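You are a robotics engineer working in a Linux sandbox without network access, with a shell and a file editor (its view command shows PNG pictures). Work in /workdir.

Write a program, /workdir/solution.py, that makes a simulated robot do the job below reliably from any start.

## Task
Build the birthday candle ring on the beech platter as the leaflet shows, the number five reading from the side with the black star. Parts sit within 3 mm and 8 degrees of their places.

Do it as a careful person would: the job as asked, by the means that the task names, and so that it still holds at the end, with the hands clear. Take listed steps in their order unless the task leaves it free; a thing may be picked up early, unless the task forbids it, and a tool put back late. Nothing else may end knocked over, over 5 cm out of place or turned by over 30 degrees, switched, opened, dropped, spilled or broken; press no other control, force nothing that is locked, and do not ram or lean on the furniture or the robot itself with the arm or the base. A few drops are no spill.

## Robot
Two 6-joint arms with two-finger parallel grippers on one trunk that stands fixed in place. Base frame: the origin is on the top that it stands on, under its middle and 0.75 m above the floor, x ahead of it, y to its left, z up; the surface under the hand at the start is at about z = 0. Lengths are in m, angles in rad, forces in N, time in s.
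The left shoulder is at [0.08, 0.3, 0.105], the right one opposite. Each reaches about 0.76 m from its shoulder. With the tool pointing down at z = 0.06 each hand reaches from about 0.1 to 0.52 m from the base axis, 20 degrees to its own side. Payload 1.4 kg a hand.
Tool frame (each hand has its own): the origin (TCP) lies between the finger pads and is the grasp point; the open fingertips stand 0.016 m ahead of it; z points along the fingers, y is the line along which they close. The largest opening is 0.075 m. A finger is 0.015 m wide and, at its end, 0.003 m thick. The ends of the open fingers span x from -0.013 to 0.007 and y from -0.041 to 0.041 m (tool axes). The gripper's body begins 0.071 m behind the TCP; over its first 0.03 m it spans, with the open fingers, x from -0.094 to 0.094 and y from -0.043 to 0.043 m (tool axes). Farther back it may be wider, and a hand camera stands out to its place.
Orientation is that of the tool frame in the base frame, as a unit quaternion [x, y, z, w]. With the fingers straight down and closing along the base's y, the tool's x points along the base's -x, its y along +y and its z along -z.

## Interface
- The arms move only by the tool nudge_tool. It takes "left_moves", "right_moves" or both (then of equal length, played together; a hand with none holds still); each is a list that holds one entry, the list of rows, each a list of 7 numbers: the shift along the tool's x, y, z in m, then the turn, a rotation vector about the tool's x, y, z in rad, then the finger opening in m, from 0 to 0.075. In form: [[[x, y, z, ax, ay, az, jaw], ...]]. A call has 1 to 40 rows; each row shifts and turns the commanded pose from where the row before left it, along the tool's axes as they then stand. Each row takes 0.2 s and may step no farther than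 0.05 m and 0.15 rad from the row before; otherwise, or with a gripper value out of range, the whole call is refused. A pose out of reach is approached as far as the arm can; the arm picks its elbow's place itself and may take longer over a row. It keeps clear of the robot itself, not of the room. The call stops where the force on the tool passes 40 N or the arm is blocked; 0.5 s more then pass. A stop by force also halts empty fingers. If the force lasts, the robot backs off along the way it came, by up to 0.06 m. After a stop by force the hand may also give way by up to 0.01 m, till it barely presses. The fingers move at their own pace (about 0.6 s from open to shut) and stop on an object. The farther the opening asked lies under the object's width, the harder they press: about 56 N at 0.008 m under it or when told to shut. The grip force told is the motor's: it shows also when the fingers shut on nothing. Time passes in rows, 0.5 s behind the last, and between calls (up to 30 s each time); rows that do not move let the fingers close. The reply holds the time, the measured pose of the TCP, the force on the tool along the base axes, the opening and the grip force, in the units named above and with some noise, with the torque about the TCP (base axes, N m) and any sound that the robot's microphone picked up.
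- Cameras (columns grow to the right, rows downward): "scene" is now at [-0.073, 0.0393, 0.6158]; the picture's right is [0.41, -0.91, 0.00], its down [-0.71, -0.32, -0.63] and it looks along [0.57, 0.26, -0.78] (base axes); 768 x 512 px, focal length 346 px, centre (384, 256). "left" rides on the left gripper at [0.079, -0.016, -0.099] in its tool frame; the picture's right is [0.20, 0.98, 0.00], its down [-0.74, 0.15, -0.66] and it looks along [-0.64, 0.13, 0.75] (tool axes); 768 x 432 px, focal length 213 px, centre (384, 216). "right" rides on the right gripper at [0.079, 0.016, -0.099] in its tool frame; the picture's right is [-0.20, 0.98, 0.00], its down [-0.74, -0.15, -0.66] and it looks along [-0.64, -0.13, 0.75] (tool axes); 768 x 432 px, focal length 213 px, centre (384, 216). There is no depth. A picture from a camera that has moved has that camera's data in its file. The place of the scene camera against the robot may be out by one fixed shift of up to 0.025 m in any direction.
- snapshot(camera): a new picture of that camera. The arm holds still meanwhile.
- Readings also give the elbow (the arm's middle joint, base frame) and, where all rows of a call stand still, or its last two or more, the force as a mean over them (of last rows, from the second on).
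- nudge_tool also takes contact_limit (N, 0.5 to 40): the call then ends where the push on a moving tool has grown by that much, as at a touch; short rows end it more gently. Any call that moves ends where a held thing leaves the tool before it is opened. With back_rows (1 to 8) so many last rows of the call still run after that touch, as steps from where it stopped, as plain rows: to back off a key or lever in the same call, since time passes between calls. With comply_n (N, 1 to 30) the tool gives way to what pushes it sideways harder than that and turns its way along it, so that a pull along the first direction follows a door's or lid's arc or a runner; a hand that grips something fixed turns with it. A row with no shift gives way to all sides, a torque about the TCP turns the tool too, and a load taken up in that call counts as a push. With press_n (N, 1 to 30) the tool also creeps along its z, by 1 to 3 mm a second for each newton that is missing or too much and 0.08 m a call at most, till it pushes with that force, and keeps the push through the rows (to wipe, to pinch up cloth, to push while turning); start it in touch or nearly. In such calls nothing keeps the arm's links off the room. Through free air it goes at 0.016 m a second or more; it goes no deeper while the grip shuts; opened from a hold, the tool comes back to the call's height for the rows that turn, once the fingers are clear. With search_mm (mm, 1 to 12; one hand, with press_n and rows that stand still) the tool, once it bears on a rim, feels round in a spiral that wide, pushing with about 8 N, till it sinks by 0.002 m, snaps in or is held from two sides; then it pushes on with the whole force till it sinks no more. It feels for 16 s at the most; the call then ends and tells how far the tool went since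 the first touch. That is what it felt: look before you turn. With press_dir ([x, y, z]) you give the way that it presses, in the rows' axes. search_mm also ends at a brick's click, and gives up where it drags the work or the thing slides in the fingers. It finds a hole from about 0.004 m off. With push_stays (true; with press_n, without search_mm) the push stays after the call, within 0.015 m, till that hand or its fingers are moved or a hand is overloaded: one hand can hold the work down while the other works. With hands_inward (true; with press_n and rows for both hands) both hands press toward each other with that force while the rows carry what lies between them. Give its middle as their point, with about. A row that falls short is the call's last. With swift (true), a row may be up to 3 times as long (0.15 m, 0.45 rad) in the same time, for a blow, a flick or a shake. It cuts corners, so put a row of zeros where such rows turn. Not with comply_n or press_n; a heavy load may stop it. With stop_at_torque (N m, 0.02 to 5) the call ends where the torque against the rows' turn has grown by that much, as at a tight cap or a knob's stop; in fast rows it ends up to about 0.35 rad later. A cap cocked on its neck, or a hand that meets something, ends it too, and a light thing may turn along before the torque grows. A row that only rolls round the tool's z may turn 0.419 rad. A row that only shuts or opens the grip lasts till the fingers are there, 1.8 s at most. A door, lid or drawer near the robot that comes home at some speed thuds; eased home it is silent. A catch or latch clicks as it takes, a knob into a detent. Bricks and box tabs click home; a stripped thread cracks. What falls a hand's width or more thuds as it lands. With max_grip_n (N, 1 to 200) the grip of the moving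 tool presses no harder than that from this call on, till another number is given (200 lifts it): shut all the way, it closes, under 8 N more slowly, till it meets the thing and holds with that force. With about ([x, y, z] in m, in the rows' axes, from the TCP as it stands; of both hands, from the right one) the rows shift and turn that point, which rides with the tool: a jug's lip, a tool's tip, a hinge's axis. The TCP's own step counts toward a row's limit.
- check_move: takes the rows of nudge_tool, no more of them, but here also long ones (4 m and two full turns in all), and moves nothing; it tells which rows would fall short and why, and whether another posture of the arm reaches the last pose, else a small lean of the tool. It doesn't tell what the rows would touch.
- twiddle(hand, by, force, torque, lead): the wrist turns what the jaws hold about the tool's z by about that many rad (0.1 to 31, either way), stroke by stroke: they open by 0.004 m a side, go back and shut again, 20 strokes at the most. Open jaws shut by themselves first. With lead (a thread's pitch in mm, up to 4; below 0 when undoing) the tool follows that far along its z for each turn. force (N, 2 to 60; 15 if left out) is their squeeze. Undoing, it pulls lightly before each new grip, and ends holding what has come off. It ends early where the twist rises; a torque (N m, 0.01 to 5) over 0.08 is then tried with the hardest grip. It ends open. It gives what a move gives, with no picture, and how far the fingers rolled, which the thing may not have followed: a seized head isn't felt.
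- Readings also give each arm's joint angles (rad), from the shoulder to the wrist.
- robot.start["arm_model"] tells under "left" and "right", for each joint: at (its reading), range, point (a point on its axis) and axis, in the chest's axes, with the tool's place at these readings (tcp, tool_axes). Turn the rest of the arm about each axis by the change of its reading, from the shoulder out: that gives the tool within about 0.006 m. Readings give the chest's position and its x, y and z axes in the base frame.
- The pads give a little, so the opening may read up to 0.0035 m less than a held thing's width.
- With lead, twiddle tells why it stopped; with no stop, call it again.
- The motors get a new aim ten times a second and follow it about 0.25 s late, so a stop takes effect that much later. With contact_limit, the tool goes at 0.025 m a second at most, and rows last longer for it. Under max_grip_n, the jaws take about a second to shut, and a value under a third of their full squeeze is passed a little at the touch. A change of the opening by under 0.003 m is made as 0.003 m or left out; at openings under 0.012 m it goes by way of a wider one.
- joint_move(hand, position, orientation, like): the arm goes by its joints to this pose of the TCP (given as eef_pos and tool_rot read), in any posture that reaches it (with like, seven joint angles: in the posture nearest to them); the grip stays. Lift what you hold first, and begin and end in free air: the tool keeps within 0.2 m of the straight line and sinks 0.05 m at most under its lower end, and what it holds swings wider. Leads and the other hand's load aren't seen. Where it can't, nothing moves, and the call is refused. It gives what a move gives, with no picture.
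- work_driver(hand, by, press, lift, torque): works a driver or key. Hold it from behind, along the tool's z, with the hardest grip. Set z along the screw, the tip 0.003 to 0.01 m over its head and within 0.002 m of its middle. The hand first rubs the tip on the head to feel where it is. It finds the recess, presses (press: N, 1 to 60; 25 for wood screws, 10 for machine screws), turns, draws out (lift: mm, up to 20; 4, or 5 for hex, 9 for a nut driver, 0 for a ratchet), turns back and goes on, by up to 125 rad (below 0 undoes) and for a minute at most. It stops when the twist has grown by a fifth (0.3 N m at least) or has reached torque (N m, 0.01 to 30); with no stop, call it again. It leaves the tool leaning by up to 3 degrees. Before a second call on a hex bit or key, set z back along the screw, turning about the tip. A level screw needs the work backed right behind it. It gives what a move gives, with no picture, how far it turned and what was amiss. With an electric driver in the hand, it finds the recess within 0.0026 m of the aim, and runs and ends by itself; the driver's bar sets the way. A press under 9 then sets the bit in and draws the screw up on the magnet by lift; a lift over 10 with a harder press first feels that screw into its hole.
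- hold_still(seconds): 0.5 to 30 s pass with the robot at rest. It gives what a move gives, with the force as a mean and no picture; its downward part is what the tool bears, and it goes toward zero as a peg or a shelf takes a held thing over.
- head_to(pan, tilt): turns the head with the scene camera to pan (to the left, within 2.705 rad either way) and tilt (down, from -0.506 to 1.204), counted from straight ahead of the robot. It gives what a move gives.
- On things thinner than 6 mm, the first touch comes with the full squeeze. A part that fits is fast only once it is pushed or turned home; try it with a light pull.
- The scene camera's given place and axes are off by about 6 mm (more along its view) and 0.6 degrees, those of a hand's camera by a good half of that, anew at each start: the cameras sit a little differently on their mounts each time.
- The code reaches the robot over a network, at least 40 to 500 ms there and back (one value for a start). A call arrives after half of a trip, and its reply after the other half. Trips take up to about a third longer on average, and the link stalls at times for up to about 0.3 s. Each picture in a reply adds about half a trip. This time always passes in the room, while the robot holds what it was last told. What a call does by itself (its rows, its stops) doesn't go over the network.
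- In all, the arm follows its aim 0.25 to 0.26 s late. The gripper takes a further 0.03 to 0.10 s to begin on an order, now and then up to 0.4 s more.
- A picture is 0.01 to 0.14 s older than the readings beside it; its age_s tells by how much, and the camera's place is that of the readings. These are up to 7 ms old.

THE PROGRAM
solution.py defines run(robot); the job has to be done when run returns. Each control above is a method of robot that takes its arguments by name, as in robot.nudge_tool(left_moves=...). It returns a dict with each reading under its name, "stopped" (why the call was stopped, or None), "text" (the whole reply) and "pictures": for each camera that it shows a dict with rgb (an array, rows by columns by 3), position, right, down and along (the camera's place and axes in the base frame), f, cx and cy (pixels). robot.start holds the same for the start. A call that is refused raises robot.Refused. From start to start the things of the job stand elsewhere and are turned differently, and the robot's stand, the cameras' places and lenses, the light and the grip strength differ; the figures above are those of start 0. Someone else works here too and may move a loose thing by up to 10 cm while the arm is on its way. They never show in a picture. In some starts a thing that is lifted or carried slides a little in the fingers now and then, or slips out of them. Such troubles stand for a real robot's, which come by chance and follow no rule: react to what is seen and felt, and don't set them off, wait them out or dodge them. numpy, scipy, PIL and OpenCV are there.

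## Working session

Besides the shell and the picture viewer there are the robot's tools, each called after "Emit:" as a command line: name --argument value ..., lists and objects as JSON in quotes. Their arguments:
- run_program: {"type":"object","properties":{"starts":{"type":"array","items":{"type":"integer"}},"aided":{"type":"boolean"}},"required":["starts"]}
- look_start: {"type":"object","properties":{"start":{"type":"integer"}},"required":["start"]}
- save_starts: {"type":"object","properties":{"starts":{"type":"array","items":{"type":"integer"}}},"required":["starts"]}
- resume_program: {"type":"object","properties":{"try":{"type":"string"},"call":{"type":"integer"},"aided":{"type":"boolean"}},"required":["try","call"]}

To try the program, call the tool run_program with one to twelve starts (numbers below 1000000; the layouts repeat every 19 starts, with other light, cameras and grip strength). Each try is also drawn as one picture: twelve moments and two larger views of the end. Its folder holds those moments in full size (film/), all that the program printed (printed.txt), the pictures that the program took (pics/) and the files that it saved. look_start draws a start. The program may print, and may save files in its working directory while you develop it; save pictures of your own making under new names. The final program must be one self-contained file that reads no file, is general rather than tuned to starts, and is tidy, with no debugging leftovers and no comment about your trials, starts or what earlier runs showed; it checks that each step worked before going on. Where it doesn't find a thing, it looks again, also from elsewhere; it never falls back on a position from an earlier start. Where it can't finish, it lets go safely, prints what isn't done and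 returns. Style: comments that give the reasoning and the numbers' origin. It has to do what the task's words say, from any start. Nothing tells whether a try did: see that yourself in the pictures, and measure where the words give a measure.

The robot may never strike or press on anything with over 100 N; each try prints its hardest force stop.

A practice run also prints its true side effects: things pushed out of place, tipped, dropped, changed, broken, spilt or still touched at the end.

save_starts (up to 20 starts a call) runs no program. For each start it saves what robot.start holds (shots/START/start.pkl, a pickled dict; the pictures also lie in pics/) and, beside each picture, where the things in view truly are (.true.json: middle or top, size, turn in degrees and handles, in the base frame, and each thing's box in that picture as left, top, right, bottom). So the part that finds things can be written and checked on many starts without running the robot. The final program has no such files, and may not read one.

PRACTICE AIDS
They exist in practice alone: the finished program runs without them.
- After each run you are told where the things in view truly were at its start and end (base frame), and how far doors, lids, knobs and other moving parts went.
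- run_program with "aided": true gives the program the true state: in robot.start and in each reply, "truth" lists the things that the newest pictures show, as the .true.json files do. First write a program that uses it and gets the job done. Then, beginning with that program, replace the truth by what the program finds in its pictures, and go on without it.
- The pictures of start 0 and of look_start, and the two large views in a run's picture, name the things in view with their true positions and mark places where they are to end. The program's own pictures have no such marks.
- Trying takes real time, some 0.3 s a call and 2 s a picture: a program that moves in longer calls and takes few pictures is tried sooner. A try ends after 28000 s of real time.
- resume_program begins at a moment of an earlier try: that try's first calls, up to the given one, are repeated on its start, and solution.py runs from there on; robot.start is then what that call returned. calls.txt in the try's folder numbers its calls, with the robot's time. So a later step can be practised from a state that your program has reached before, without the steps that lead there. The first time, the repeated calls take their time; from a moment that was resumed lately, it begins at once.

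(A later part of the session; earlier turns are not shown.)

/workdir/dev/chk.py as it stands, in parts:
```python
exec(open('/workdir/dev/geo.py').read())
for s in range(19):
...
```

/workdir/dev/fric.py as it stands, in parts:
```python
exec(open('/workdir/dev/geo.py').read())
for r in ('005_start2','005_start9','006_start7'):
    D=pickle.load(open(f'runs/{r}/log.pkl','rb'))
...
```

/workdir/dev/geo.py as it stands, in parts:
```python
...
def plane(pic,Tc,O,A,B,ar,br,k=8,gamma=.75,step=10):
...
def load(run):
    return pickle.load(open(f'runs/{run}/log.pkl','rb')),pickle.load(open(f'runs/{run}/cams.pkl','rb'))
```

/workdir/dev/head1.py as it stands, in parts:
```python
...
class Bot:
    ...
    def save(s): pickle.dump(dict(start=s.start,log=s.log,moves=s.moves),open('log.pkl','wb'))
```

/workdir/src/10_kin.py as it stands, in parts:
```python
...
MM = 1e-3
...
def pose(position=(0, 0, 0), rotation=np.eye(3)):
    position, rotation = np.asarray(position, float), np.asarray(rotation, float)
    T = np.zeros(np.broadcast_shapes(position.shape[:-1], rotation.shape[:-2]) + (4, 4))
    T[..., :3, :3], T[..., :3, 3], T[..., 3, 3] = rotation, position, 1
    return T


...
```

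View /workdir/v/a.png

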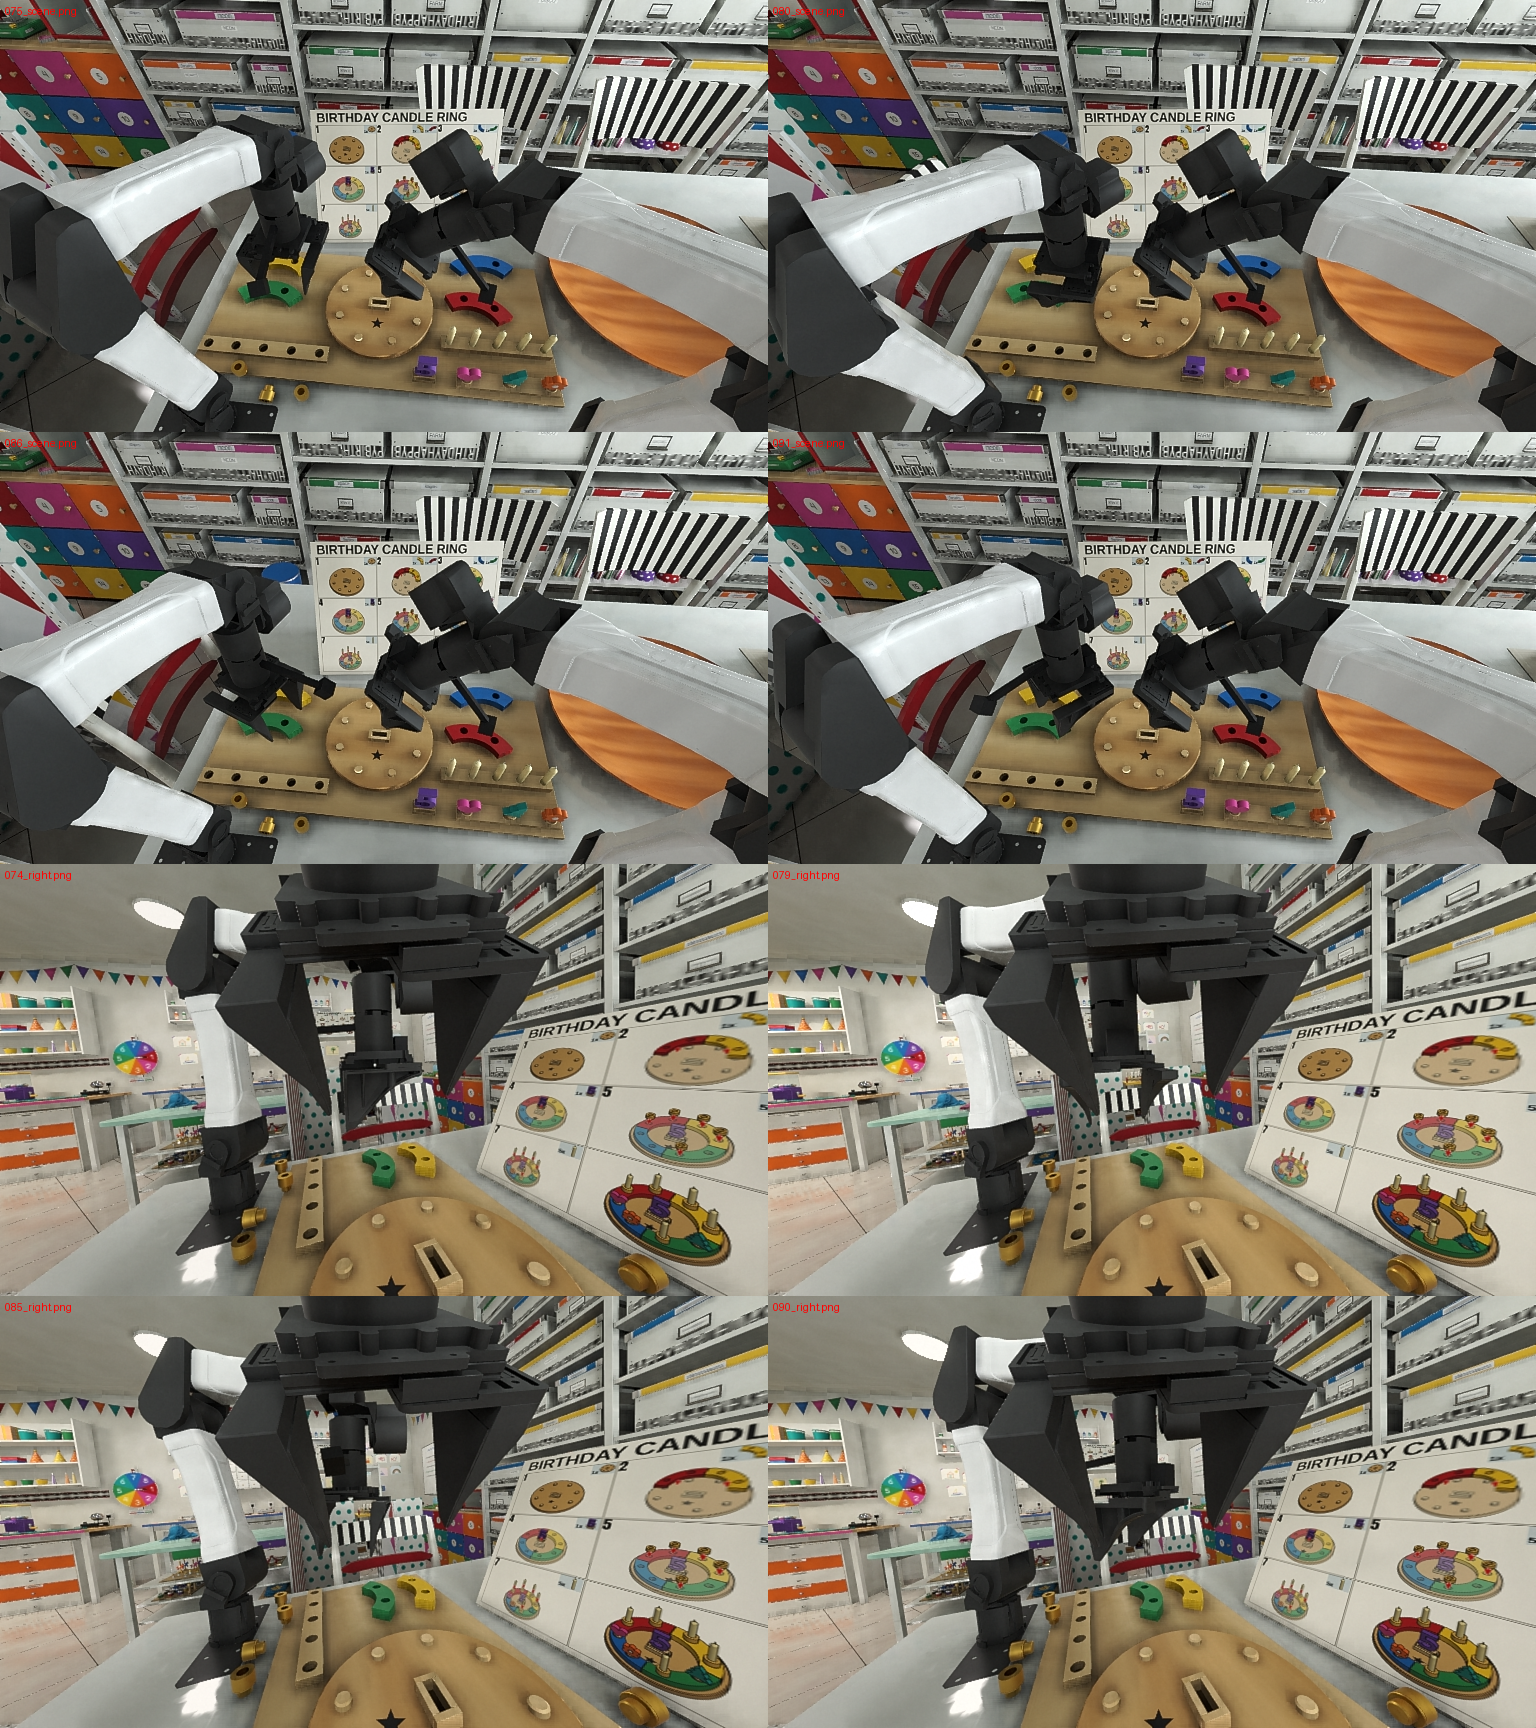

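```bash
cd /workdir; cat dev/G.json; echo; cat > dev/grip.py <<'E'
exec(open('/workdir/dev/geo.py').read())
MN={'left':pose(np.array([79.06,-16.47,-100.01])*MM,Rotation.from_rotvec([-0.5997,-0.4871,1.3038]).as_matrix()),'right':pose(np.array([79.12,16.33,-98.6])*MM,Rotation.from_rotvec([-0.5142,-0.6323,1.6894]).as_matrix())}
D,_=load('005_start9')
ims=[]
for i in (0,1,2,3):
    l=D['log'][i]; im=l['pic']['rgb']; im=(255*(im/255)**.55).astype('u1')[140:,150:620]; im=cv2.resize(im,None,fx=2,fy=2,interpolation=cv2.INTER_CUBIC)
    for x in range(150,620,50): cv2.line(im,((x-150)*2,0),((x-150)*2,8),(255,0,0)); cv2.putText(im,str(x),((x-150)*2,20),0,.4,(255,0,0))
    for y in range(150,432,50): cv2.line(im,(0,(y-140)*2),(8,(y-140)*2),(255,0,0)); cv2.putText(im,str(y),(10,(y-140)*2),0,.4,(255,0,0))
    ims.append(im); print(l['left_finger_gap'])
cv2.imwrite('v/a.png',np.vstack([np.hstack(ims[:2]),np.hstack(ims[2:])])[...,::-1])
E
python3 dev/grip.py
```

```text
{"pz": 27.498495559477433, "pr": 110.06483376985551, "pc": 0.2592286058970258, "pegR": 83.0987312130744, "pegr": 7.933473185217255, "pegz": 33.85205374775196, "pegc": -0.07422329926662882, "sx": -41.303906144699454, "sr": 12.463672290860076, "sq": 0.42186969801741786, "so_x": 11.467216551785542, "so_y": 21.50309110686959, "si_x": 5.117118668244631, "si_y": 15.192001961917892, "sz": 40.95236206243084, "bz": 11, "bx0": -159.81969998140778, "bx1": 139.21678183788492, "by0": -339.67321339104694, "by1": 339.4656262384476, "cx0": -124.82138130339155, "cx1": -95.27493051175861, "cy0": 85.08781262665188, "cy1": 334.74129070400704, "cz": 21.301648005724637, "ch": 8.170402333273163, "kx0": -78.77069807597105, "kx1": -53.35711560196, "ky0": -331.0073641722441, "ky1": -125.43263047106439, "kz": 26.82144467477519, "fx0": -146.83818925928472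, "fx1": -117.43660456951828, "fy0": -332.63533109704696, "fy1": -153.47334853891644, "fz": 20.91940044775574, "qo": 99.9453455813225, "qi": 66.12955154508565, "qh": 7.857739442988641, "qR": 83.2616904211737, "qt": 17.418869124388994, "qa": 44.40509397671549, "qx": 73}
0.075
0.05
0.025
0.0
```

View /workdir/v/a.png

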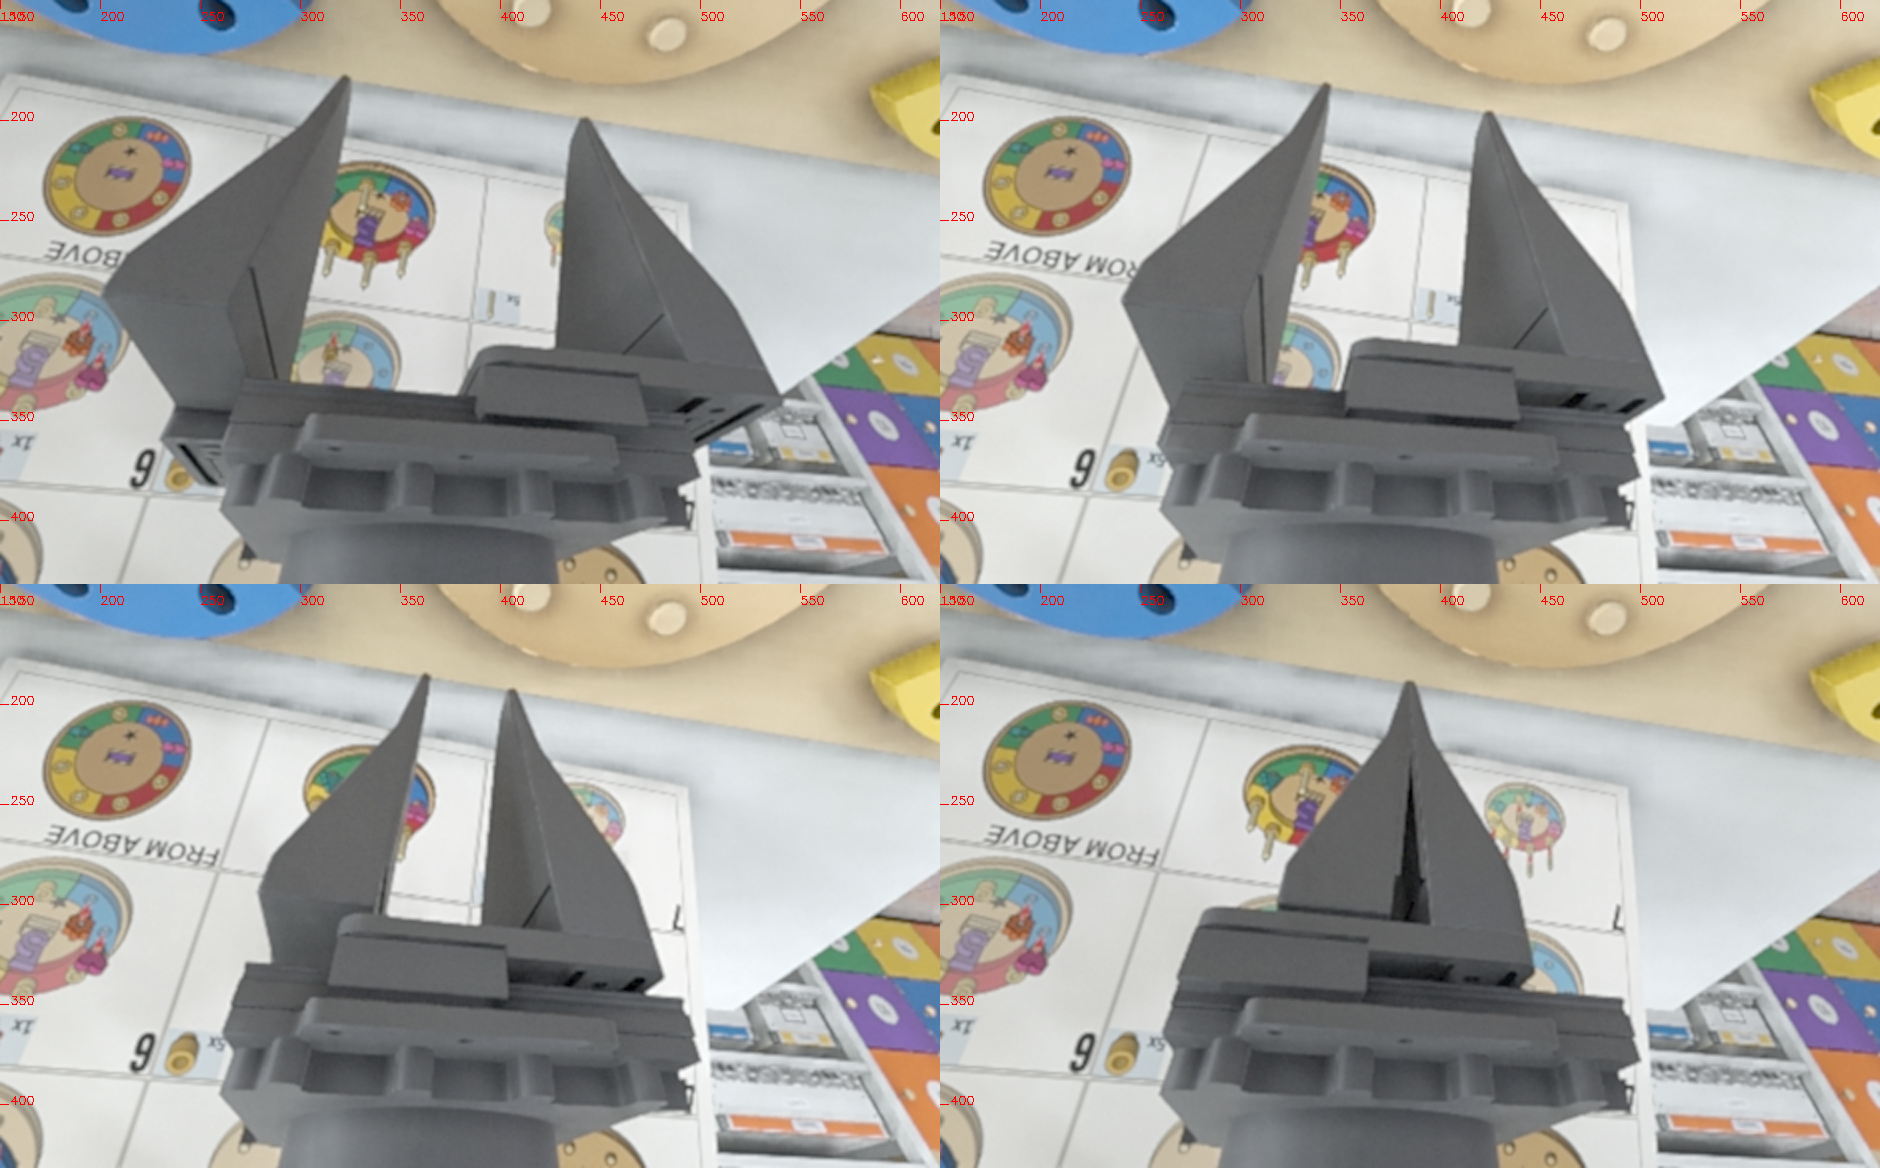

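```bash
cd /workdir; cat > dev/leaf.py <<'E'
exec(open('/workdir/dev/geo.py').read())
D,res=load('006_start7'); 
i=[i for i in res if D['log'][i]['cam']=='right' and res[i][1]>.5]
print(i)
D,res=load('005_start9'); l=D['log'][3]
for x0 in (187,):
  for i in (3,):
    im=plane(D['log'][i]['pic'],res[i][0],(x0,0,0),(0,1,0),(.5,0,.866),(200,-320),(330,-10),k=2.6,step=20)
cv2.imwrite('v/a.png',im[...,::-1])
E
python3 dev/leaf.py; python3 - <<'E'
from PIL import Image
im=Image.open('/workdir/runs/006_start7/pics/000_scene.png'); print(im.size)
im.crop((290,90,530,270)).resize((1200,900),Image.BICUBIC).save('/workdir/v/b.png')
E
```

```text
[1, 5, 6, 7, 8, 9, 10, 11, 12, 13, 14, 15, 16, 17, 18, 19, 20, 21, 22, 23, 24, 25, 26, 27, 28, 30, 33, 36, 39, 42, 45, 47]
(768, 512)Traceback (most recent call last):
  File "/workdir/dev/leaf.py", line 8, in <module>
    im=plane(D['log'][i]['pic'],res[i][0],(x0,0,0),(0,1,0),(.5,0,.866),(200,-320),(330,-10),k=2.6,step=20)
                                ~~~^^^
KeyError: 3
```

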